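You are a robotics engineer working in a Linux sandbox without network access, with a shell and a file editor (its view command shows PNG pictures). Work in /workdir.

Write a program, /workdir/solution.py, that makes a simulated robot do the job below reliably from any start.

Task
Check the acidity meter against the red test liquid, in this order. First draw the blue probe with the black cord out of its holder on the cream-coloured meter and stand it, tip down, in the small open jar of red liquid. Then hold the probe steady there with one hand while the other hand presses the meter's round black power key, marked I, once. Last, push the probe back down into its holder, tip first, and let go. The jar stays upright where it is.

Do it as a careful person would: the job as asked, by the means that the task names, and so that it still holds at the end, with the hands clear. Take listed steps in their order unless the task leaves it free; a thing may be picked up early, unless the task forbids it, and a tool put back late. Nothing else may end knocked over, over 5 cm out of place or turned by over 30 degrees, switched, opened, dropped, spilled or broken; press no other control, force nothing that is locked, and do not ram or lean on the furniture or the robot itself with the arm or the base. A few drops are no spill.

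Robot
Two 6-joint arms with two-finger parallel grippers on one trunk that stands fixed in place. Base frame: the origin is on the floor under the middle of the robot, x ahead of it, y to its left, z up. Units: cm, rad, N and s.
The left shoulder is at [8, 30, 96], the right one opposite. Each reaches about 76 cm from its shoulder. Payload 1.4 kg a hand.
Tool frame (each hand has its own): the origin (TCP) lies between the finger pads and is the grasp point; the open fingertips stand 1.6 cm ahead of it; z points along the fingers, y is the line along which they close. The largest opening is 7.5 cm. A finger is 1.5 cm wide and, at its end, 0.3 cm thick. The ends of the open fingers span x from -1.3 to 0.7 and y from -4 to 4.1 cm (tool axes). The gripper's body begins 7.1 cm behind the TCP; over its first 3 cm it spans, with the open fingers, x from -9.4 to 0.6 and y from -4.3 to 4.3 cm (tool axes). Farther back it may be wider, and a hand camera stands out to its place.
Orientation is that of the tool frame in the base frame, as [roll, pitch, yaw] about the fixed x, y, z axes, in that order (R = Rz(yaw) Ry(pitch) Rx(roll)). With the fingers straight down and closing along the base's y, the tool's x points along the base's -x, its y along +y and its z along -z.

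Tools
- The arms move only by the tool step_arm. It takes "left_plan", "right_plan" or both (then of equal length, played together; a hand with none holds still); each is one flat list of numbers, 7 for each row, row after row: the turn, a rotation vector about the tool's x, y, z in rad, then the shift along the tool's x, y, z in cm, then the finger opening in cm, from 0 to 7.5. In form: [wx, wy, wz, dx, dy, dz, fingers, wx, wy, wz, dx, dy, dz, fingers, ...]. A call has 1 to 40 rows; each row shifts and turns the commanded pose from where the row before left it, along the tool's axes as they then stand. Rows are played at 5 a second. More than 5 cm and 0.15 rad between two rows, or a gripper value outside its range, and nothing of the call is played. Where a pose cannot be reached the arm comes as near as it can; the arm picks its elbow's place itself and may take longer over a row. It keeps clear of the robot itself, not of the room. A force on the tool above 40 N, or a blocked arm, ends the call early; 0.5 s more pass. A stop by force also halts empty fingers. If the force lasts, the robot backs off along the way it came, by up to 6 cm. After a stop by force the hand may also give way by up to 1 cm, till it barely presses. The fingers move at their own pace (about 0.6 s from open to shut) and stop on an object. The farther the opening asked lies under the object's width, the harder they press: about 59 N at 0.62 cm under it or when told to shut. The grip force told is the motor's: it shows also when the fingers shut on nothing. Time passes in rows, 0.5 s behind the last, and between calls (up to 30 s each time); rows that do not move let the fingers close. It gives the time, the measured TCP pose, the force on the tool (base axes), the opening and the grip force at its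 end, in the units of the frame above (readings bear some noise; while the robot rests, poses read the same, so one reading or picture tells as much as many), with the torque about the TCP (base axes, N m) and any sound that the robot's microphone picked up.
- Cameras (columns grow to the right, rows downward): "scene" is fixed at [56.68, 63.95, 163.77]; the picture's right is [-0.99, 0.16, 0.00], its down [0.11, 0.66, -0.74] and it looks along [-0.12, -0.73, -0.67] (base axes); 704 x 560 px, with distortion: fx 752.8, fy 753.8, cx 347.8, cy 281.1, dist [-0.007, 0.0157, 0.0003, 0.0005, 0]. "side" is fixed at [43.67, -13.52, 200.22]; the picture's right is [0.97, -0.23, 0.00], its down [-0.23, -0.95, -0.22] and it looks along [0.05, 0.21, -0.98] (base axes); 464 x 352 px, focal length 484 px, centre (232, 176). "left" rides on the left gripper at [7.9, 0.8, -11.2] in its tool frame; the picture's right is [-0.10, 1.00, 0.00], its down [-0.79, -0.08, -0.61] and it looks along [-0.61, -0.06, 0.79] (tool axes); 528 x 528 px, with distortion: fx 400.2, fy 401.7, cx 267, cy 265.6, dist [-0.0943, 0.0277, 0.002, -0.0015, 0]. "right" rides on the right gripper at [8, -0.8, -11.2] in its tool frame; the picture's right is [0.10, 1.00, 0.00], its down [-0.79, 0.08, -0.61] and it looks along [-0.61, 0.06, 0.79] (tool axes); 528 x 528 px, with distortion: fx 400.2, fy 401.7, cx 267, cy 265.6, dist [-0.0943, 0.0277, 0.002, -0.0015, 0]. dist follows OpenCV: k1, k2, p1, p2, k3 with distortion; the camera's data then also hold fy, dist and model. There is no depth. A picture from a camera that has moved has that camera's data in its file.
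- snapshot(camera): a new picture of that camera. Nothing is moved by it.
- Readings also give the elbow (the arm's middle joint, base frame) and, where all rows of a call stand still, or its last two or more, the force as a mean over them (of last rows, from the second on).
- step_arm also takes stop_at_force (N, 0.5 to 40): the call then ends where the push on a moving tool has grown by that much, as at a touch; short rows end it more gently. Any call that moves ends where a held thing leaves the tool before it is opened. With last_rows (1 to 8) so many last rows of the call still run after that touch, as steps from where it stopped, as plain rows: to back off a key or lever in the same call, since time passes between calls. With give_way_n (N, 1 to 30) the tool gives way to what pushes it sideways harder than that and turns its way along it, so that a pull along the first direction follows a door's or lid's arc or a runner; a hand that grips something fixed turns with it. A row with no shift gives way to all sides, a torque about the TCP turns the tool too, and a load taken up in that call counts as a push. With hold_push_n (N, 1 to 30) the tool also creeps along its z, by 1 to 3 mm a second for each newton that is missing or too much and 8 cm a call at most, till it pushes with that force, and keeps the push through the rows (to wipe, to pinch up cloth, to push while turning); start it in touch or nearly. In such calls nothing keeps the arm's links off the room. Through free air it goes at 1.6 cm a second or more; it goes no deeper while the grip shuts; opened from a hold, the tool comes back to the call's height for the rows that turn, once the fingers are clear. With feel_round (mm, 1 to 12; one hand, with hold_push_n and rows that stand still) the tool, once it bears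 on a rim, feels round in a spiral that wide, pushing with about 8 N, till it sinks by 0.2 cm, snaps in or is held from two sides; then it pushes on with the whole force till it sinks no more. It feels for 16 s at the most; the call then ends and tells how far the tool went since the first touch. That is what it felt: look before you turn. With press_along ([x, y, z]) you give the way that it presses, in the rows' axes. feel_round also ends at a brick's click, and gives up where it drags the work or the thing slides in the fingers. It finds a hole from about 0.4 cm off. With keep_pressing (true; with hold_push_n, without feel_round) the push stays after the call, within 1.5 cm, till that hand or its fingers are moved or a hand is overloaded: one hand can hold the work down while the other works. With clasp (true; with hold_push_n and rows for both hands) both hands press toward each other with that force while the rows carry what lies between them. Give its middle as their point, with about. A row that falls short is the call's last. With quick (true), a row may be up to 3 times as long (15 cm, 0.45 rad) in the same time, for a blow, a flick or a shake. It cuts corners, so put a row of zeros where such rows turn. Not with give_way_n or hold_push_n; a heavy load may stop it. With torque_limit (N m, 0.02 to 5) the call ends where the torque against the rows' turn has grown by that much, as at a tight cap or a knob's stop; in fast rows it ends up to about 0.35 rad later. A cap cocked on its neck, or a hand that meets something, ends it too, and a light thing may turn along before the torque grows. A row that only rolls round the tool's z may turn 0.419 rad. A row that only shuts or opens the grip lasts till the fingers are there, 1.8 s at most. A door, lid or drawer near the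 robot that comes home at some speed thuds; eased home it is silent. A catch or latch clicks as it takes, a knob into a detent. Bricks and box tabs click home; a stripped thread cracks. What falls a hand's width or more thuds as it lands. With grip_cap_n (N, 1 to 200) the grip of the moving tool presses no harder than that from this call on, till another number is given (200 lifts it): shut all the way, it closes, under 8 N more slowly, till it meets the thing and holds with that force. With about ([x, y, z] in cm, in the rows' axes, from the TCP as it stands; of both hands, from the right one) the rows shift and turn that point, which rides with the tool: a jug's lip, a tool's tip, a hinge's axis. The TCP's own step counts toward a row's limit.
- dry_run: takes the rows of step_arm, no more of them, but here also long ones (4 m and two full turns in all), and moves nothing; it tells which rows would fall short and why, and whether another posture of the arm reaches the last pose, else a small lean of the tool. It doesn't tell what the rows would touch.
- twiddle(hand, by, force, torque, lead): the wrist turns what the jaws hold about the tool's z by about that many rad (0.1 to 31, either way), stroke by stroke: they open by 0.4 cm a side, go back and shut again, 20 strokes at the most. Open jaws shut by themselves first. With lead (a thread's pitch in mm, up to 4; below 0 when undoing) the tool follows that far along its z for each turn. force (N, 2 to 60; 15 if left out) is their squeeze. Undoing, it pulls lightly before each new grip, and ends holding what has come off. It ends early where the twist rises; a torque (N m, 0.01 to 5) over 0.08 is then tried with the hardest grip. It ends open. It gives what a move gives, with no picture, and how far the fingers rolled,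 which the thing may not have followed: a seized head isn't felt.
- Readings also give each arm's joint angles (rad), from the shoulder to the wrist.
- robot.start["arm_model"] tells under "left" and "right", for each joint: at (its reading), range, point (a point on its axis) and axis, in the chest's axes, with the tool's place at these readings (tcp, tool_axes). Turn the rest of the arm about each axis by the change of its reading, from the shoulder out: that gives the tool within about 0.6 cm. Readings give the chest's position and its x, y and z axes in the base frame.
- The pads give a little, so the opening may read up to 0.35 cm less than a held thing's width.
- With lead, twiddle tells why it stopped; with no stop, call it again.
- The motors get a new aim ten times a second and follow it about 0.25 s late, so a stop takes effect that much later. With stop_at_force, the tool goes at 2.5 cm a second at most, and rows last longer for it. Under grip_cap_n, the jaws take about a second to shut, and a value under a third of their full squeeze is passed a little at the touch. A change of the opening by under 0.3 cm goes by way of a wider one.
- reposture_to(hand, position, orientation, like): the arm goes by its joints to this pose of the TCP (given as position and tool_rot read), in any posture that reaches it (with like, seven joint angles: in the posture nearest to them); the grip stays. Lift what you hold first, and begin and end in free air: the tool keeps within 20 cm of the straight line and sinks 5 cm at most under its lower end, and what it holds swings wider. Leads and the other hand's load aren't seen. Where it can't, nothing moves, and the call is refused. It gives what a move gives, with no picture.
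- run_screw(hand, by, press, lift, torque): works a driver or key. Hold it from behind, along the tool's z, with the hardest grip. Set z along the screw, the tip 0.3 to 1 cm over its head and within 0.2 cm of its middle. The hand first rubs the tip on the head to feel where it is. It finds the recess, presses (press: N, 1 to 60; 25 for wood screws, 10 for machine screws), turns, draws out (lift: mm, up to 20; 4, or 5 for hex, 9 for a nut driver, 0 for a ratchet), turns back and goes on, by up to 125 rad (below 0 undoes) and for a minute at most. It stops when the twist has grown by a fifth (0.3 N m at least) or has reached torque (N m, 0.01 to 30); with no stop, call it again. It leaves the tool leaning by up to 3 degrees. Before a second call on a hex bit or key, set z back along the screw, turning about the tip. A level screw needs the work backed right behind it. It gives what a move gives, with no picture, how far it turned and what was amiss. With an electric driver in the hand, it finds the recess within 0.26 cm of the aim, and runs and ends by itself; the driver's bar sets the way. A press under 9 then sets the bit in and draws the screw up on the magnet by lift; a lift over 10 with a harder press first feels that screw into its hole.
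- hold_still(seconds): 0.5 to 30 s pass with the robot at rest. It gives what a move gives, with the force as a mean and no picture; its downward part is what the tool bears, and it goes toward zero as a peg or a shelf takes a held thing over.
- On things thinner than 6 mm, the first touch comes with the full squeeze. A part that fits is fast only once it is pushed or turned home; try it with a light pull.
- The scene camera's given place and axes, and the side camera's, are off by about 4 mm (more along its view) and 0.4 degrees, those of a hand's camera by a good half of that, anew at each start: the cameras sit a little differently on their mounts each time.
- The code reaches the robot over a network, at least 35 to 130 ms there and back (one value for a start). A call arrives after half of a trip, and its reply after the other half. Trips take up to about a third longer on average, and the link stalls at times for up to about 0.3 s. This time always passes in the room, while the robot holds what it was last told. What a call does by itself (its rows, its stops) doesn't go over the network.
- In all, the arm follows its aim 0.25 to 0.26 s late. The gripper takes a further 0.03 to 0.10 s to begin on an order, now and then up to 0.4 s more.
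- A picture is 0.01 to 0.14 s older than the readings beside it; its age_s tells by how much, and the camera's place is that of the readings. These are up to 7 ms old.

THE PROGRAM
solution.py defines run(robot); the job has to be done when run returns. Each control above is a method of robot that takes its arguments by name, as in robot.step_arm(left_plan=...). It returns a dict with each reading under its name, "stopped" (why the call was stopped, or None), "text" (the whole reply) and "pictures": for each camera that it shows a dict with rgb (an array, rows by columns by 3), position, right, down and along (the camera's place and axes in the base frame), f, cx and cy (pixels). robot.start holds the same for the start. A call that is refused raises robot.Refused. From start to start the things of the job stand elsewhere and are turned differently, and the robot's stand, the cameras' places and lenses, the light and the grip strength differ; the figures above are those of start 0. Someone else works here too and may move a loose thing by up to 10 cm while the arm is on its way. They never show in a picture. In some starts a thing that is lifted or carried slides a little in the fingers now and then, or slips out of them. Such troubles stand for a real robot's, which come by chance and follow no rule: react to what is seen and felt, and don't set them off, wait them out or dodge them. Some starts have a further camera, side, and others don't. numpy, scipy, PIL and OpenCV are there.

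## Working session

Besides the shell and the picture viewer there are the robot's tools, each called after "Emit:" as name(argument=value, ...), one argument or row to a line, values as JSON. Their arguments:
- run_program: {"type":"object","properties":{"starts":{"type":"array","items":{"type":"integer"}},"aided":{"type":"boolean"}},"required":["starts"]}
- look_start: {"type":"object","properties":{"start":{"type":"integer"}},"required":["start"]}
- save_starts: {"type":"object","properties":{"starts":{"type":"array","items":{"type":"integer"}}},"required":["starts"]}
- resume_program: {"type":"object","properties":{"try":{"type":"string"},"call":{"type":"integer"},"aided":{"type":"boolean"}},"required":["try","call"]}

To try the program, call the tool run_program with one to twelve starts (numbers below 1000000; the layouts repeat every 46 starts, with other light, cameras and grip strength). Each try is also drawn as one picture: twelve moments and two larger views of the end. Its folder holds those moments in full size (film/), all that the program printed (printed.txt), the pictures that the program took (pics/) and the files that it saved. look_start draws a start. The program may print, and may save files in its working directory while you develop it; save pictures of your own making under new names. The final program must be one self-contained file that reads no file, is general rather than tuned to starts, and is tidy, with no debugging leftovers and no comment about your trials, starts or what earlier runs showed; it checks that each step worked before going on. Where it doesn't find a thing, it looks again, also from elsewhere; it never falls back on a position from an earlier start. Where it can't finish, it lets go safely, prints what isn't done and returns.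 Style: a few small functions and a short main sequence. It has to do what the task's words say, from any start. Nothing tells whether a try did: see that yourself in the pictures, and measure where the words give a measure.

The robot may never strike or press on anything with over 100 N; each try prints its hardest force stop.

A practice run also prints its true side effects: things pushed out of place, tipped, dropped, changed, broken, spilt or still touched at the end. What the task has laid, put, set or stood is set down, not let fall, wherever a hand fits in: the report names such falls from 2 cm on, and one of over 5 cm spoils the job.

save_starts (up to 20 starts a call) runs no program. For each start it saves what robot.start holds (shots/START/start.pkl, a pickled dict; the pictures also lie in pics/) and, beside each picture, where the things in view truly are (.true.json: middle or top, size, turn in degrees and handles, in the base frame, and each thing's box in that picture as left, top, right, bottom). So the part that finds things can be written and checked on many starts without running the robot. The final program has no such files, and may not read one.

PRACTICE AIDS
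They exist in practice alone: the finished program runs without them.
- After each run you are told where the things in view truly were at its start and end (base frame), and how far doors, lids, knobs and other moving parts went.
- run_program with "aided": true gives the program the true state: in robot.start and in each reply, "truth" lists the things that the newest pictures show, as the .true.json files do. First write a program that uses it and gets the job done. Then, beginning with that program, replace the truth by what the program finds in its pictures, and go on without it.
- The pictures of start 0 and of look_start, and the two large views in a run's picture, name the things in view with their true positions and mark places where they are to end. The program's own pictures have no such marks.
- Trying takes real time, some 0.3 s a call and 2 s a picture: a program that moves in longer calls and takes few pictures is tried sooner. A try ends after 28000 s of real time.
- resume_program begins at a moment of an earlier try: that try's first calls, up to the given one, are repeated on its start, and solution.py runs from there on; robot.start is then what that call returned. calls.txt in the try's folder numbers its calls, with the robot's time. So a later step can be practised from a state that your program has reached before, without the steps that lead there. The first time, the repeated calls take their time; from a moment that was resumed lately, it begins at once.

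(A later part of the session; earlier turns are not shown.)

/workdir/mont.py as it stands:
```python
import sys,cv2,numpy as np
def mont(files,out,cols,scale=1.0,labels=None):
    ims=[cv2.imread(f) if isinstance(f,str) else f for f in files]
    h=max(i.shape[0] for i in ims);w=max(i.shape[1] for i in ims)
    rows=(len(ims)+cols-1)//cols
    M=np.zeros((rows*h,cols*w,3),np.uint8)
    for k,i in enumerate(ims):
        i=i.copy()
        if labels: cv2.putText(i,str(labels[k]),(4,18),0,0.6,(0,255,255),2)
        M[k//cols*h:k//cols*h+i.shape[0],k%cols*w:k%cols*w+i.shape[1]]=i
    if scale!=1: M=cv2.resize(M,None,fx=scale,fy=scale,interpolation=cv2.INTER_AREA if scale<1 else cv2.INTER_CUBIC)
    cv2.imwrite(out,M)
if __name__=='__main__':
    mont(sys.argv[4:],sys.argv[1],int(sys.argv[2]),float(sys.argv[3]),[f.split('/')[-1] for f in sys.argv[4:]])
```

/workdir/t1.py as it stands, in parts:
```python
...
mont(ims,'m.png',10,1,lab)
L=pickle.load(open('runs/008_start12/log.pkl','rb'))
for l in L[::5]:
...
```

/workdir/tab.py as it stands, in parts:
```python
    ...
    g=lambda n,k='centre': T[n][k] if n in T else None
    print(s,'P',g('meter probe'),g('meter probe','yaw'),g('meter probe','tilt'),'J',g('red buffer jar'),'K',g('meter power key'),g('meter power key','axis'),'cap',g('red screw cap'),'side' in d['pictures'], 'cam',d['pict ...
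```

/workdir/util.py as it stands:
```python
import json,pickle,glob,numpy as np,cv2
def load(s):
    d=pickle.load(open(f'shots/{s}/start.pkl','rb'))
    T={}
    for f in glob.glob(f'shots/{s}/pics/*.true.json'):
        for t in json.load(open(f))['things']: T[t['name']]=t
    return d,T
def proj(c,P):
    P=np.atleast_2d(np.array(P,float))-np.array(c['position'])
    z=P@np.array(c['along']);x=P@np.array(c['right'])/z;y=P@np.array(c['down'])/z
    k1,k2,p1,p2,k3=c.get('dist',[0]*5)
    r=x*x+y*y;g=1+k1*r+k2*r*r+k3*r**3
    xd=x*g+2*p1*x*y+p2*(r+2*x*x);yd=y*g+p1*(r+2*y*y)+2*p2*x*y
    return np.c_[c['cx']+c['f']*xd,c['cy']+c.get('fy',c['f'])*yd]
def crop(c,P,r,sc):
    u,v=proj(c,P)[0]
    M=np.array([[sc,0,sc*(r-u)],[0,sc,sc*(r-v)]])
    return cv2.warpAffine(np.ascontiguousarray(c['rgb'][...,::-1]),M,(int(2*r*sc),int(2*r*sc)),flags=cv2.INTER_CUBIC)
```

View /workdir/m.png

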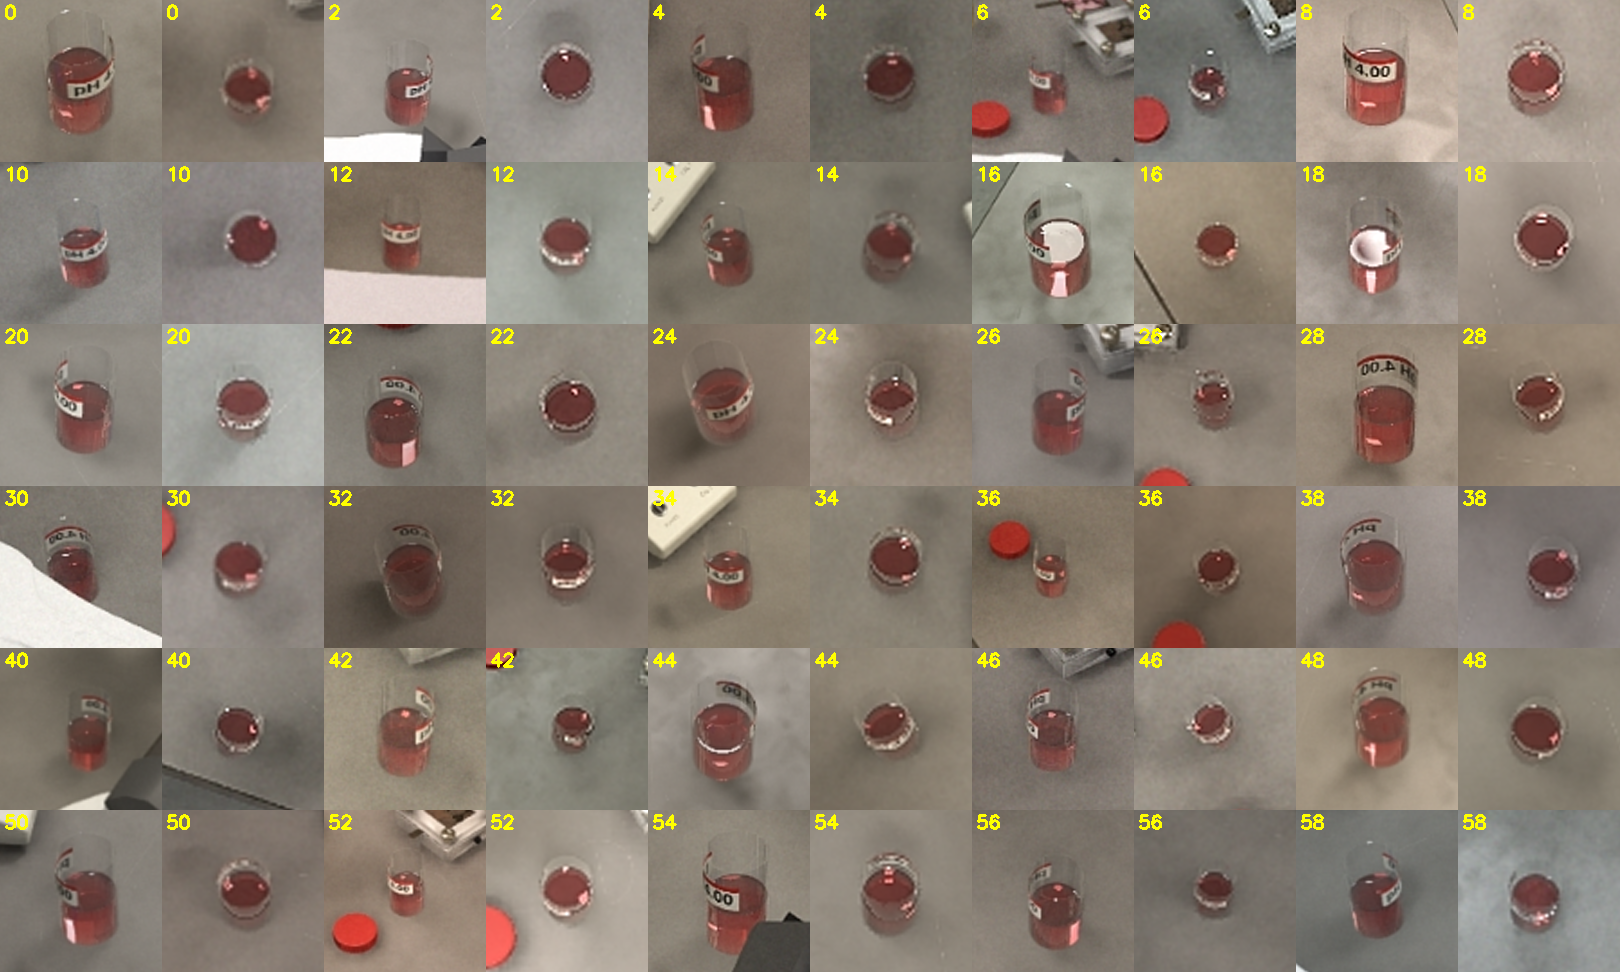

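```bash
mkdir -p /workdir/src; cd /workdir; cat > src/a_head.py <<'E'
"""Check the acidity meter: probe into the red liquid, power key, probe back into its holder.

Lengths are in cm and poses are 4x4 matrices in the base frame. The meter's frame has its origin
on the bench under the holder, x towards the meter's back and z up. The probe's frame has its
origin at the tip and z towards the cord.
"""
import cv2
import numpy as np
from scipy.optimize import least_squares
from scipy.spatial.transform import Rotation

X, Y, Z = np.eye(3)
BENCH = 90.0
RANDOM = np.random.default_rng(0)


class Trouble(Exception):
    """A step did not work."""


# ---------------------------------------------------------------- geometry

def unit(v):
    return v / np.maximum(np.linalg.norm(v, axis=-1, keepdims=True), 1e-9)


def frame(place=(0, 0, 0), axes=np.eye(3)):
    place = np.asarray(place, float)
    pose = np.zeros(np.broadcast_shapes(place.shape[:-1], axes.shape[:-2]) + (4, 4))
    pose[..., :3, :3], pose[..., :3, 3], pose[..., 3, 3] = axes, place, 1
    return pose


def turn(vector):
    return frame(axes=Rotation.from_rotvec(vector).as_matrix())


def about(axis, angle):
    """Rotation about a coordinate axis, for any array of angles."""
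    k, angle = np.cross(np.eye(3), axis), np.asarray(angle)[..., None, None]
    return frame(axes=np.eye(3) + np.sin(angle) * k + (1 - np.cos(angle)) * (k @ k))


def nudge(x, pivot=(0, 0, 0)):
    """Shift x[:3] and rotation vector x[3:6] about a pivot."""
    return frame(x[..., :3] + pivot) @ turn(x[..., 3:6]) @ frame(np.negative(pivot))


def apply(pose, points):
    points = np.asarray(points)
    moved = points @ np.swapaxes(pose[..., :3, :3], -1, -2)
    return moved + (pose[..., :3, 3] if points.ndim == 1 else pose[..., None, :3, 3])


def ring(radius, count=24):
    angle = np.arange(count) * 2 * np.pi / count
    return radius * (np.outer(np.cos(angle), X) + np.outer(np.sin(angle), Y))


def search(cost, spread, count=600, rounds=7):
    """The offset within +-spread of least cost, found by sampling ever closer to the best ones."""
    tries = RANDOM.uniform(-1, 1, (count, len(spread)))
    tries[0] = 0
    for k in range(rounds):
        costs = np.concatenate([cost(part * spread) for part in np.array_split(tries, len(tries) // 500 + 1)])
        best = tries[np.argsort(costs)[:15]]
        fresh = np.repeat(best, 20, axis=0) + RANDOM.normal(size=(300, len(spread))) * 0.25 * 0.6 ** k
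        tries = np.vstack([best, np.clip(fresh, -1, 1)])
    return best[0] * spread

E
cat > src/b_vision.py <<'E'

# ---------------------------------------------------------------- shapes of the things

FACE = frame((-4.03, -5.1, 3.45)) @ about(Y, -0.376)  # on the power key, z out of the sloped face
CASE = np.array([(x, y, z) for y in (-2.14, -13.09)
                 for x, z in ((-6.91, 0.7), (-6.91, 2.15), (4.96, 6.84), (6.79, 6.84), (6.79, 0.7))])
DISPLAY = apply(FACE, [(x, y, 0.03) for x in (2.96, 6.53) for y in (1.48, -6.48)])
KEYS = [apply(FACE, ring(0.8, 14) + y * Y) for y in (0, -5)]
LIQUID = np.vstack([ring(2.05) + z * Z for z in (0.3, 3.8)])
SHAFT, COLLAR, GRIP = 0.565, 11.0, 12.3  # radius, and heights of the black cap's edge and middle
HOLDER_FLOOR, HOLDER_RIM, JAR_FLOOR, JAR_RIM = 0.95, 8.1, 0.4, 7.5


def outline(corners, eye, sign=1):
    """Points on the silhouette of a convex body, and outward normals (inward if sign is -1)."""
    middle = corners.mean(0)
    along = unit(middle - eye)
    across = unit(np.cross(Z, along))
    flat = (corners - eye) @ np.c_[across, np.cross(along, across)] / ((corners - eye) @ along)[:, None]
    hull = corners[cv2.convexHull(flat.astype('f4') * 1000, returnPoints=False).ravel()]
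    edges = []
    for a, b in zip(hull, np.roll(hull, 1, axis=0)):
        normal, count = unit(np.cross(b - a, a - eye)), int(np.linalg.norm(b - a) / 0.7) + 1
        normal *= sign * np.sign(normal @ (a - middle))
        edges += [(a + (b - a) * (k + 0.5) / count, normal) for k in range(count)]
    return edges


def meter_edges(eye):
    return outline(CASE, eye) + sum((outline(part, eye, -1) for part in [DISPLAY] + KEYS), [])


def jar_edges(eye):
    return outline(LIQUID, eye)


def probe_edges(eye):
    side = unit(np.cross(Z, eye))
    front, down = np.cross(side, Z), unit(np.cross(side, eye - SHAFT * Z))
    edges = [(h * Z + s * SHAFT * side, s * side) for h in np.linspace(0.9, 10.6, 20) for s in (-1, 1)]
    for angle in np.linspace(-0.7, 0.7, 4):
        normal = np.cos(angle) * down + np.sin(angle) * side
        edges.append((SHAFT * (Z + normal), normal))
        edges.append((COLLAR * Z + 0.65 * (np.cos(angle) * front + 0.6 * np.sin(angle) * side), Z))
    return edges


METER, JAR, PROBE = (meter_edges, 'light'), (jar_edges, 'red'), (probe_edges, 'blue')


# ---------------------------------------------------------------- seeing

class View:
    """A picture and its camera, whose pose may misplace things by about `doubt` cm."""

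    def __init__(self, picture, doubt):
        r, g, b = cv2.split(cv2.GaussianBlur(picture['rgb'].astype('f4'), (0, 0), 0.7))
        self.tones = dict(light=(r + g + b) / 3, blue=np.clip(2 * b - 2.5 * r, 0, None),
                          red=np.clip(2 * r - 2.7 * np.maximum(g, b), 0, None))
        axes = np.column_stack([picture[k] for k in ('right', 'down', 'along')])
        self.pose = frame(picture['position'], Rotation.from_matrix(axes).as_matrix())
        self.focal = np.array([picture['f'], picture.get('fy', picture['f'])], 'f4')
        self.centre = np.array([picture['cx'], picture['cy']], 'f4')
        self.dist = [float(k) for k in picture.get('dist', [0] * 5)[:4]]
        self.doubt = doubt

    def project(self, pose, points):
        x, y, z = np.moveaxis(apply(np.linalg.inv(self.pose) @ pose, points).astype('f4'), -1, 0)
        x, y = (np.clip(v / np.maximum(z, 0.01), -1.5, 1.5) for v in (x, y))
        k1, k2, p1, p2 = self.dist
        r = x * x + y * y
        gain = 1 + r * (k1 + k2 * r) + 2 * (p1 * y + p2 * x)
        return self.centre + self.focal * np.stack([x * gain + p2 * r, y * gain + p1 * r], -1)

    def step(self, tone, inner, outer):
        """How much the tone falls from the inner to the outer pixels; zero outside the picture."""
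        a, b = (cv2.remap(self.tones[tone], pixels.astype('f4'), None, cv2.INTER_LINEAR, borderValue=np.nan)
                for pixels in (inner, outer))
        return np.nan_to_num(a - b)

    def edges(self, shape, pose):
        eye = apply(np.linalg.inv(pose), self.pose[:3, 3])
        points, normals = map(np.array, zip(*shape[0](eye)))
        return points, normals, self.focal[0] / np.linalg.norm(points - eye, axis=1).mean()

    def trace(self, shape, pose, reach):
        """The model's edge points that show within `reach` cm, with their pixels and normals there."""
        points, normals, scale = self.edges(shape, pose)
        pixels = self.project(pose, points)
        across = unit(self.project(pose, points + 0.1 * normals) - pixels)[:, None]
        width = max(2.5, reach * scale)
        offsets = np.arange(-width, width + 0.1, 0.25)
        line = pixels[:, None] + offsets[:, None] * across
        fall = self.step(shape[1], line - 0.7 * across, line + 0.7 * across)
        best = (fall * np.exp(-(offsets / width / 2) ** 2)).argmax(1)
        peak = fall[np.arange(len(best)), best]
        weight = np.maximum(fall - 0.6 * peak[:, None], 0) * (abs(offsets - offsets[best, None]) < 1.6)
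        found = pixels + (weight @ offsets / (weight.sum(1) + 1e-9))[:, None] * across[:, 0]
        seen = (peak > 4) & (abs(offsets[best]) < width - 0.3)
        return points[seen], found[seen], across[seen, 0], len(points), scale


def match(views, shape, pose, spread, pivot, count):
    """The pose within +-spread at which the shape's edges best part the tones of the pictures."""
    models = [view.edges(shape, pose)[:2] for view in views]

    def cost(x):
        poses = pose @ nudge(x, pivot)
        return -sum(np.tanh(view.step(shape[1], view.project(poses, p - 0.35 * n),
                                      view.project(poses, p + 0.35 * n)) / 15).mean(1)
                    for view, (p, n) in zip(views, models))
    return pose @ nudge(search(cost, spread, count), pivot)


def locate(views, shape, pose, spread, pivot=(0, 0, 0), count=3000):
    """Fit a shape to the pictures; gives its pose and, for each view, the share of edges that agree."""
    spread = np.array(spread, float)
    pose = match(views, shape, pose, spread, pivot, count)
    x = np.zeros(6 + 2 * len(views))

    def misses(x):
        moved = pose @ nudge(x[:6] * spread, pivot)
        return [((view.project(moved, points) + shift * view.doubt * scale - found) * across).sum(1)
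                for view, shift, (points, found, across, _, scale) in zip(views, x[6:].reshape(-1, 2), traces)]
    for reach in (0.5, 0.4, 0.3, 0.3):
        traces = [view.trace(shape, pose @ nudge(x[:6] * spread, pivot), reach) for view in views]
        x = least_squares(lambda x: np.concatenate(misses(x) + [0.3 * x]), x,
                          loss='cauchy', f_scale=0.7, diff_step=None, x_scale=1).x
    shares = [(abs(miss) < 1.2).sum() / trace[3] for miss, trace in zip(misses(x), traces)]
    return pose @ nudge(x[:6] * spread, pivot), np.array(shares)

E
cat > t2.py <<'E'
import sys,time
exec(open('src/a_head.py').read()+open('src/b_vision.py').read())
from util import load
np.set_printoptions(precision=2,suppress=True,linewidth=160)
for s in range(0,12):
    d,T=load(s);t=time.time()
    V=[View(d['pictures'][c],.5) for c in('scene','side')]
    J=np.array(T['red buffer jar']['centre'])
    for vs in(V,V[:1]):
        p,sh=locate(vs,JAR,frame((50,0,90)),[25,40,0,0,0,0],count=8000)
        print(s,(p[:2,3]-J[:2]),sh,end=' | ')
    print(round(time.time()-t,1))
E
sed -i "s/\.astype('f4'), -1, 0)/, -1, 0)/; s/, diff_step=None, x_scale=1//" src/b_vision.py; python t2.py
```

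```text
0 [-10.67   4.35] [0.19 0.61] | 0 [-10.73   4.86] [0.11] | 0.3
1 [-6.79  6.82] [0.25 0.61] | 1 [-6.92  6.41] [0.06] | 0.3
2 [-4.29 19.44] [0.31 0.44] | 2 [-5.93 16.89] [0.39] | 0.3
3 [ 7.31 13.68] [0.25 0.5 ] | 3 [ 6.81 12.39] [0.44] | 0.3
4 [-13.26  16.13] [0.31 0.44] | 4 [-13.07  16.36] [0.19] | 0.2
5 [ 7.04 20.57] [0.03 0.75] | 5 [0.23 1.31] [0.03] | 0.2
6 [-8.96 -0.55] [0.42 0.89] | 6 [-8.97 -1.22] [0.19] | 0.2
7 [ 2.45 13.19] [0.28 0.72] | 7 [ 3.08 12.51] [0.33] | 0.2
8 [ 3.25 22.47] [0.17 0.56] | 8 [-0.28 -1.19] [0.03] | 0.3
9 [-9.39 12.34] [0.  0.5] | 9 [-0.05  0.2 ] [0.03] | 0.2
10 [-7.86 13.53] [0.   0.47] | 10 [ 0.74 -0.33] [0.25] | 0.3
11 [-13.5   17.14] [0.33 0.64] | 11 [-15.42  13.69] [0.36] | 0.2
```

```bash
cd /workdir; cat > t3.py <<'E'
import sys,time,pickle
exec(open('src/a_head.py').read()+open('src/b_vision.py').read())
from util import load,crop
from mont import mont
np.set_printoptions(precision=2,suppress=True,linewidth=160)
def show(v,pic,shape,pose,c,r=45,sc=4,tone=True):
    u=v.project(pose,np.array([c],float))[0];M=np.array([[sc,0,sc*(r-u[0])],[0,sc,sc*(r-u[1])]])
    im=np.ascontiguousarray(pic['rgb'][...,::-1]) if not tone else np.dstack([np.clip(v.tones[shape[1]]*2,0,255).astype('u1')]*3)
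    im=cv2.warpAffine(im,M,(int(2*r*sc),)*2,flags=cv2.INTER_CUBIC)
    P,N,_=v.edges(shape,pose)
    for a,b in zip(v.project(pose,P),v.project(pose,P+.15*N)):
        a=(a-u+r)*sc;b=(b-u+r)*sc;cv2.line(im,tuple(a.astype(int)),tuple(b.astype(int)),(0,255,0),1)
    return im
if __name__=='__main__':
  ims=[]
  for s in (0,5,8,9,16,24,32,40):
    d,T=load(s);v=View(d['pictures']['scene'],.5);J=frame(np.array(T['red buffer jar']['centre'])*[1,1,0]+[0,0,90])
    ims+=[show(v,d['pictures']['scene'],JAR,J,(0,0,2),35,4,t) for t in(0,1)]
    u=v.project(J,np.array([[0,0,1.5],[0,0,3.8],[6,0,0]])).round().astype(int);rgb=d['pictures']['scene']['rgb']
    c=v.project(frame(T['red screw cap']['centre']),np.array([[0,0,.7]])).round().astype(int)[0]
    print(s,[rgb[b,a] for a,b in u],rgb[min(c[1],559),min(c[0],703)])
  L=pickle.load(open('runs/008_start12/log.pkl','rb'))
  for l in [l for l in L if l['cam']=='left'][-4:]:
    v=View(l['pic'],.5);ims+=[show(v,l['pic'],JAR,frame((48.4,2.9,90)),(0,0,2),70,2,t) for t in(0,1)]
  mont(ims,'m.png',6)
E
python t3.py
```

```text
0 [array([116,  71,  63], dtype=uint8), array([107,  40,  34], dtype=uint8), array([139, 129, 116], dtype=uint8)] [166  95  86]
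5 [array([130,  82,  77], dtype=uint8), array([132,  85,  80], dtype=uint8), array([179, 170, 160], dtype=uint8)] [216  93  86]
8 [array([181,  94,  83], dtype=uint8), array([225, 202, 181], dtype=uint8), array([191, 175, 159], dtype=uint8)] [233 128 115]
9 [array([125,  72,  64], dtype=uint8), array([202, 167, 154], dtype=uint8), array([153, 150, 135], dtype=uint8)] [231 235 224]
16 [array([255, 226, 216], dtype=uint8), array([214, 206, 196], dtype=uint8), array([171, 172, 159], dtype=uint8)] [204  93  84]
24 [array([101,  58,  51], dtype=uint8), array([102,  53,  42], dtype=uint8), array([137, 123, 109], dtype=uint8)] [247 245 244]
32 [array([76, 48, 42], dtype=uint8), array([75, 39, 35], dtype=uint8), array([108,  95,  86], dtype=uint8)] [214 201 192]
40 [array([90, 59, 52], dtype=uint8), array([95, 63, 55], dtype=uint8), array([124, 117, 103], dtype=uint8)] [225 218 203]
```

View /workdir/m.png

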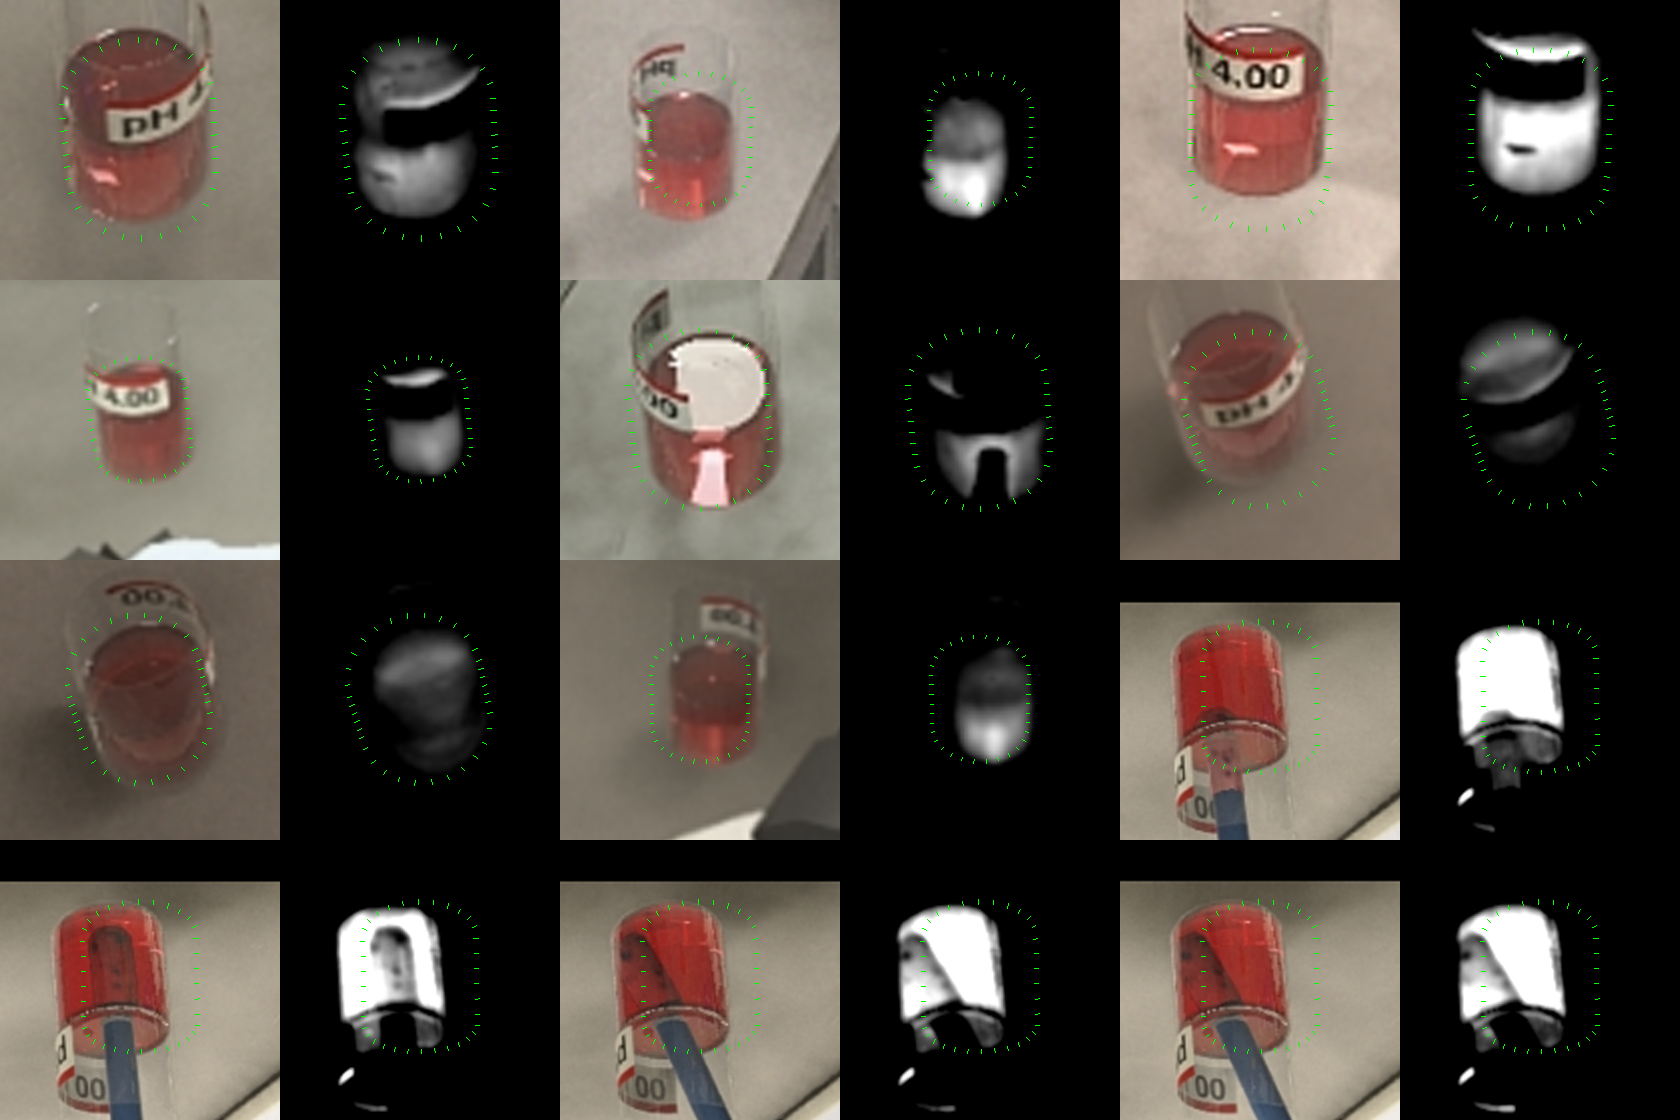

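```bash
cd /workdir; python - <<'E'
s=open('src/b_vision.py').read()
s=s.replace("red=np.clip(2 * r - 2.7 * np.maximum(g, b), 0, None))","red=150 * np.log((r + 25) * (np.minimum(b, g) + 25) / (g + 25) ** 2).clip(0, None))")
s=s.replace("ring(2.05) + z * Z for z in (0.3, 3.8)","ring(1.9) + z * Z for z in (0.3, 3.8)")
open('src/b_vision.py','w').write(s)
E
python t3.py >/dev/null; python t2.py
```

```text
0 [-0.89 -4.41] [0.47 0.83] | 0 [-0.34 -4.07] [0.25] | 0.3
1 [-0.42 -0.62] [0.33 0.56] | 1 [-0.56 -1.07] [0.47] | 0.2
2 [ 0.29 -0.28] [0.89 0.78] | 2 [-5.36 17.59] [0.17] | 0.2
3 [-0.4  -0.42] [0.86 0.69] | 3 [-0.73 -0.52] [0.94] | 0.2
4 [ 0.3  -0.97] [0.61 0.61] | 4 [ 0.59 -1.11] [0.58] | 0.3
5 [0.73 0.64] [0.83 0.81] | 5 [0.12 1.  ] [0.] | 0.2
6 [-8.64 -0.75] [0.36 0.61] | 6 [-8.91 -0.19] [0.36] | 0.2
7 [-0.1   0.72] [0.83 0.75] | 7 [0.26 0.4 ] [0.83] | 0.3
8 [-1.37 -3.33] [0.22 0.06] | 8 [-0.64 -3.22] [0.58] | 0.3
9 [ 4.36 -4.24] [0.25 0.  ] | 9 [ 4.29 -4.18] [0.28] | 0.3
10 [-0.2  -0.98] [0.31 0.75] | 10 [-0.26  0.01] [0.72] | 0.2
11 [-12.79  16.56] [0.17 0.5 ] | 11 [-14.56  14.83] [0.14] | 0.2
```

View /workdir/m.png

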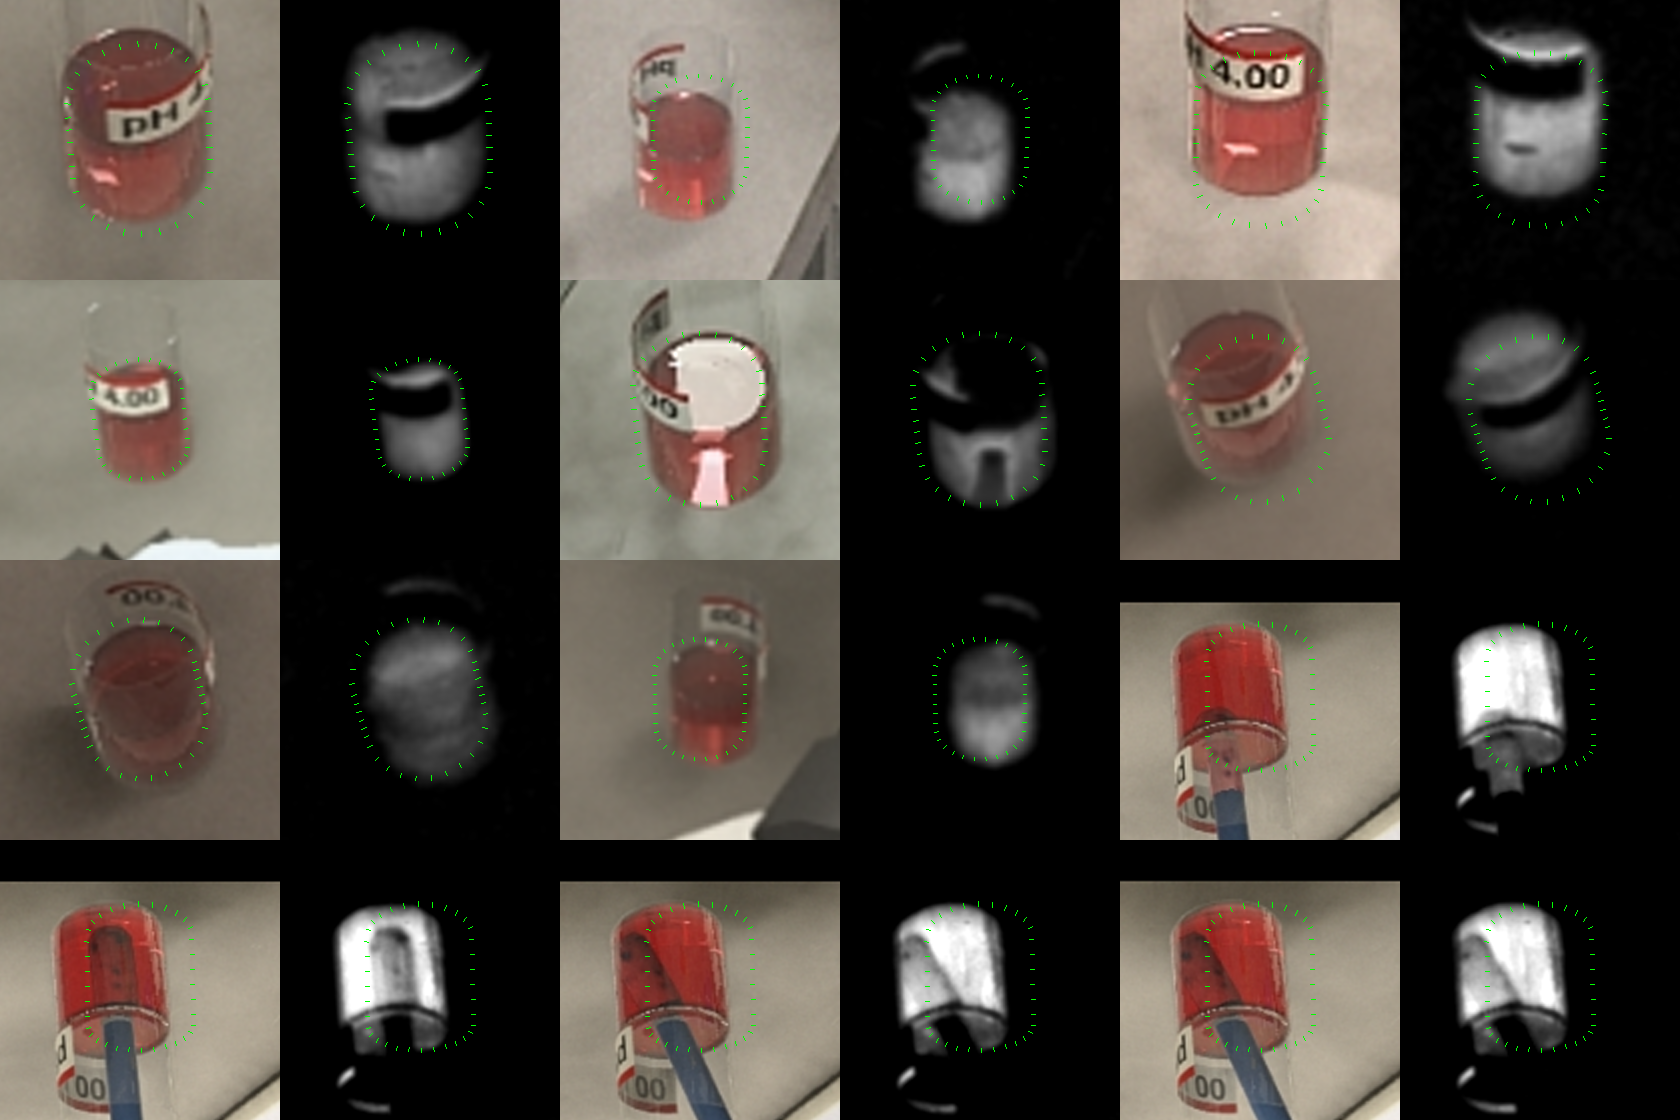

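```bash
cd /workdir; cat > t4.py <<'E'
import sys,time
exec(open('src/a_head.py').read()+open('src/b_vision.py').read())
from util import load
np.set_printoptions(precision=2,suppress=True,linewidth=160)
for s in range(int(sys.argv[1]),60,2):
    d,T=load(s);t=time.time()
    V=[View(d['pictures'][c],.01) for c in('scene','side')]
    O=np.array(T['meter probe']['centre']);o=f'{s:2d} '
    for v in V:
        p,sh=locate([v],METER,frame((70,0,90)),[20,35,0,0,0,.8],(0,-7,0),count=40000)
        p,sh=locate([v],METER,p,[1,1,.5,.01,.01,.1],(0,-7,0),count=1000)
        o+=f'{(p[:3,3]-[*O[:2],90])} {np.degrees(Rotation.from_matrix(p[:3,:3]).as_rotvec())} {sh} | '
    print(o,round(time.time()-t,1),flush=True)
E
export OMP_NUM_THREADS=1 OPENBLAS_NUM_THREADS=1; python t4.py 0 > o0 & python t4.py 1 > o1; wait; cat o0 o1 | sort -n
```

```text
 0 [ 0.06 -0.31  0.25] [ 0.21  0.2  -0.3 ] [0.83] | [ 0.21 -0.87 -0.14] [-0.19 -0.99 -0.32] [1.] |  1.2
 1 [-0.09  0.06 -0.08] [ 0.46 -0.31 -0.11] [0.82] | [0.03 0.26 0.08] [-0.22 -0.09 -0.24] [0.98] |  1.2
 2 [ 0.59  0.35 -1.04] [0.11 0.08 0.19] [0.96] | [ 0.94 -1.26 -1.8 ] [-6.15 -0.92 -2.02] [1.] |  1.3
 3 [-0.3   0.26 -0.6 ] [-0.23  0.31  0.51] [0.97] | [0.03 0.06 0.39] [ 0.42 -0.52  0.35] [0.77] |  1.3
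 4 [ 0.38 -0.1   0.34] [-0.07 -0.03  0.28] [0.83] | [ 0.48 -0.24 -0.32] [-0.02 -1.64  0.29] [0.89] |  1.3
 5 [ 0.47  1.04 -0.12] [0.17 0.02 0.05] [0.91] | [ 0.71  0.72 -0.65] [-0.44 -1.26 -0.3 ] [1.] |  1.2
 6 [ 0.37  1.62 -1.09] [0.1  0.32 0.72] [0.87] | [-0.13  0.46 -1.52] [-0.25 -1.16 -0.43] [0.98] |  1.2
 7 [-0.05  1.03 -0.31] [-0.03  0.62  0.67] [0.98] | [ 1.3  -0.23 -1.5 ] [-2.27 -0.55 -1.17] [0.95] |  1.2
 8 [-0.89  4.62  1.64] [ 5.84 -4.58  6.08] [0.35] | [ 0.68  0.58 -1.32] [-0.29 -2.74 -0.78] [0.99] |  1.3
 9 [ 0.51 -0.6  -0.76] [0.05 0.09 0.13] [0.92] | [0.63 0.16 0.57] [ 0.36 -0.95  0.32] [0.65] |  1.3
10 [ 0.06 -0.02 -0.55] [ 0.18  0.54 -0.1 ] [0.91] | [ 0.41 -1.08 -0.88] [-3.21 -0.81 -0.9 ] [1.] |  1.2
11 [-0.54  0.09 -0.9 ] [-0.01  0.45  0.22] [0.89] | [ 1.21 -0.08 -1.03] [-0.99 -1.12 -0.32] [0.99] |  1.3
12 [0.4  1.02 0.57] [ 0.39 -0.18  0.57] [0.78] | [ 0.08  0.38 -0.92] [-0.39 -0.24 -0.26] [0.99] |  1.2
13 [0.84 0.89 0.27] [ 1.24  0.21 -0.45] [0.91] | [ 1.53  0.22 -0.67] [0.66 0.08 0.16] [0.91] |  1.2
14 [-0.18  0.57  0.25] [ 0.11 -0.08  0.14] [0.87] | [ 0.27 -0.04 -0.94] [-0.77 -2.49 -0.49] [0.97] |  1.3
15 [-0.58  0.08 -1.05] [-0.45  0.51  0.45] [0.95] | [ 0.88 -0.51 -1.18] [-0.32 -3.26  0.52] [0.88] |  1.3
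16 [ 0.13  0.22 -0.24] [-0.46  0.65  0.17] [0.85] | [ 0.56  0.36 -0.58] [ 4.53 -2.12  1.55] [1.] |  1.3
17 [-0.15 -0.15 -0.81] [-0.11  0.24  0.18] [0.87] | [ 1.03  0.4  -0.28] [-0.45 -1.69 -0.71] [0.97] |  1.3
18 [ 0.38  0.17 -0.1 ] [ 0.11 -0.09  0.07] [0.81] | [ 0.71  0.14 -0.65] [-0.13 -0.93 -0.13] [1.] |  1.3
19 [ 0.85  0.58 -0.08] [ 0.53 -0.23  0.13] [0.91] | [-0.23  0.24  0.34] [ 0.19  0.25 -0.19] [0.97] |  1.2
20 [0.65 0.37 0.01] [-0.1  -0.24  0.56] [1.] | [ 0.44 -0.4  -0.87] [-0.11 -1.23  0.34] [0.83] |  1.2
21 [ 0.14  1.25 -0.94] [ 0.57 -0.28 -0.05] [0.92] | [ 0.54  0.45 -0.18] [-0.08 -3.53 -0.06] [1.] |  1.2
22 [-1.06 -0.93 -0.33] [-0.3   0.38  0.44] [0.77] | [ 0.32 -0.48 -1.07] [-0.58 -0.98 -0.06] [0.85] |  1.1
23 [-0.21 -0.71 -0.64] [-0.58 -0.02 -0.12] [0.77] | [ 0.76  0.46 -0.58] [-0.55 -2.35 -0.65] [1.] |  1.2
24 [ 1.04 -0.09  0.78] [-0.51 -0.46 -0.53] [0.87] | [ 0.54  0.54 -0.63] [-0.31 -1.32 -0.31] [0.99] |  1.1
25 [0.04 0.15 1.22] [ 0.51 -0.11 -0.23] [0.77] | [-0.33  0.79 -0.24] [ 0.44 -1.13  0.29] [1.] |  1.2
26 [ 0.22 -0.38 -0.17] [0.12 0.24 0.01] [0.84] | [ 1.34  0.27 -1.11] [ 1.07 -1.28  0.35] [1.] |  1.1
27 [ 0.14 -0.29 -1.12] [-0.26  0.67 -0.03] [1.] | [ 0.7   0.16 -0.06] [-0.13 -1.65  0.58] [0.78] |  1.3
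28 [-0.4   0.53  0.65] [ 0.47 -0.11 -0.53] [0.87] | [ 1.13  0.1  -0.58] [ 0.59 -0.16  0.4 ] [0.9] |  1.2
29 [ 0.36  0.09 -0.91] [ 0.1   0.47 -0.18] [1.] | [ 0.15  0.42 -0.97] [-0.18  0.49  0.11] [0.93] |  1.1
30 [1.08 0.22 0.03] [ 0.03 -0.01  0.02] [0.91] | [-0.28  0.18  0.22] [-0.1  -0.96 -0.13] [1.] |  1.0
31 [ 0.23  0.17 -0.7 ] [-0.03 -0.4   0.23] [0.73] | [ 2.23 -0.23 -3.17] [-5.13 -4.13 -1.6 ] [1.] |  1.0
32 [-0.21 -0.34 -0.52] [-0.67  0.83 -0.57] [0.88] | [ 0.8   0.38 -0.67] [-0.1  -2.46 -0.63] [0.96] |  1.0
33 [ 1.34  3.09 -0.65] [-0.53 -0.71 -5.98] [0.34] | [ 0.07 -0.4  -0.61] [-0.65  0.47 -0.45] [0.92] |  1.1
34 [-0.24  0.37  0.4 ] [ 0.05 -0.11 -0.21] [0.89] | [ 0.38  0.62 -0.43] [-0.32 -0.01 -0.07] [1.] |  1.0
35 [0.04 1.08 0.13] [ 0.71 -0.46  0.14] [0.81] | [ 1.38 -0.29 -1.24] [-3.57 -2.21 -1.5 ] [1.] |  1.0
36 [ 0.23  0.42 -0.9 ] [-0.17  0.27  0.05] [0.92] | [ 0.61 -0.47 -1.73] [ 0.16 -2.89  0.68] [0.91] |  1.0
37 [-0.78 -0.06 -0.82] [-0.39  0.57  0.26] [0.95] | [ 0.7  -0.79 -1.47] [-2.76 -0.47 -1.11] [0.94] |  1.0
38 [ -4.22 -28.77  -2.75] [-4.99  2.26 -1.44] [0.44] | [ 1.12 -0.55 -0.18] [-0.59 -0.03 -0.43] [1.] |  1.1
39 [-0.31 -0.06  0.84] [ 0.66  0.54 -0.02] [0.71] | [-1.27 -0.26 -0.25] [0.87 0.25 0.26] [1.] |  1.0
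40 [-0.39 -0.59 -0.18] [ 0.16  0.02 -0.56] [0.91] | [ 0.35  0.42 -1.1 ] [-0.19  0.4  -0.27] [0.9] |  1.0
41 [0.48 0.81 0.09] [ 0.34 -0.    0.22] [0.77] | [ 0.34 -0.84  0.26] [ 0.03 -1.28  0.09] [0.9] |  1.0
42 [-0.28 -0.39  0.3 ] [ 0.11  0.68 -0.23] [0.89] | [ 0.4   0.97 -0.98] [0.21 1.26 0.16] [0.8] |  1.1
43 [0.02 0.96 0.23] [0.02 1.01 0.53] [1.] | [ 0.63 -0.72 -0.  ] [-0.35 -1.52  0.37] [0.91] |  1.0
44 [ 0.4  -0.06  0.2 ] [ 0.31  0.28 -0.01] [0.73] | [ 0.55  0.24 -0.18] [0.19 0.15 0.12] [0.91] |  1.1
45 [ 0.14 -0.51 -0.86] [-0.13  0.29  0.08] [0.91] | [ 0.56  0.31 -0.84] [ 0.07 -0.39 -0.18] [0.95] |  1.0
46 [ 0.11  0.26 -0.52] [ 0.25  0.64 -0.16] [0.97] | [ 2.13 -0.94 -2.55] [-4.94 -2.55 -1.56] [1.] |  1.0
47 [ 0.12  0.3  -0.12] [0.37 0.25 0.19] [0.87] | [ 0.08 -0.4  -0.02] [-0.1   0.35 -0.3 ] [0.97] |  1.0
48 [-0.36 -0.21  0.91] [-0.24 -0.3   0.15] [0.69] | [ 0.11  0.05 -0.57] [ 0.51 -3.04 -0.01] [1.] |  1.0
49 [ 0.78 -0.25 -0.17] [-0.12 -0.38  0.32] [0.87] | [ 0.48  0.4  -0.43] [-0.38 -2.7  -0.  ] [1.] |  1.0
50 [-0.5   0.17  0.14] [-0.14  0.16 -0.08] [0.87] | [ 0.35 -0.36 -1.4 ] [-0.5  -1.43 -0.29] [1.] |  1.1
51 [ 0.54 -0.05 -0.36] [ 0.62 -0.15  0.32] [0.73] | [ 0.75  0.87 -0.55] [0.34 0.31 0.03] [0.93] |  1.0
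52 [0.57 0.28 0.43] [ 0.1   0.37 -0.  ] [0.99] | [ 0.07  0.08 -0.46] [ 0.03 -0.01 -0.23] [1.] |  1.2
53 [ 2.    4.41 -4.76] [-7.74 -1.28 -2.96] [0.51] | [ 0.43  0.18 -0.37] [-0.16 -1.34 -0.2 ] [1.] |  1.1
54 [-0.46 -0.02 -0.27] [-0.08  0.27 -0.19] [0.92] | [ 0.06 -0.17 -0.42] [-0.4  -0.08 -0.34] [0.96] |  1.1
55 [0.2 1.2 0.1] [0.14 0.2  0.81] [0.99] | [ 0.57 -0.48 -0.86] [ 0.15 -2.63  0.76] [0.91] |  1.2
56 [-0.1  -1.03 -0.51] [-0.29  0.17 -0.03] [0.77] | [ 1.77 -0.36 -2.21] [-1.83 -6.68 -0.27] [1.] |  1.2
57 [ 0.38 -0.18 -0.64] [ 0.21  0.09 -0.16] [0.87] | [ 1.5  -0.35 -1.42] [-1.46 -4.86 -0.31] [0.99] |  1.1
58 [ 0.16  0.09 -0.1 ] [ 0.32  0.08 -0.33] [0.91] | [-0.18 -0.65 -0.26] [-0.75  0.47 -0.21] [0.95] |  1.2
59 [-0.92  0.45 -1.06] [-0.06  0.37  0.45] [0.83] | [ 0.11  0.53 -0.81] [-0.16 -1.04 -0.31] [0.95] |  1.2
```

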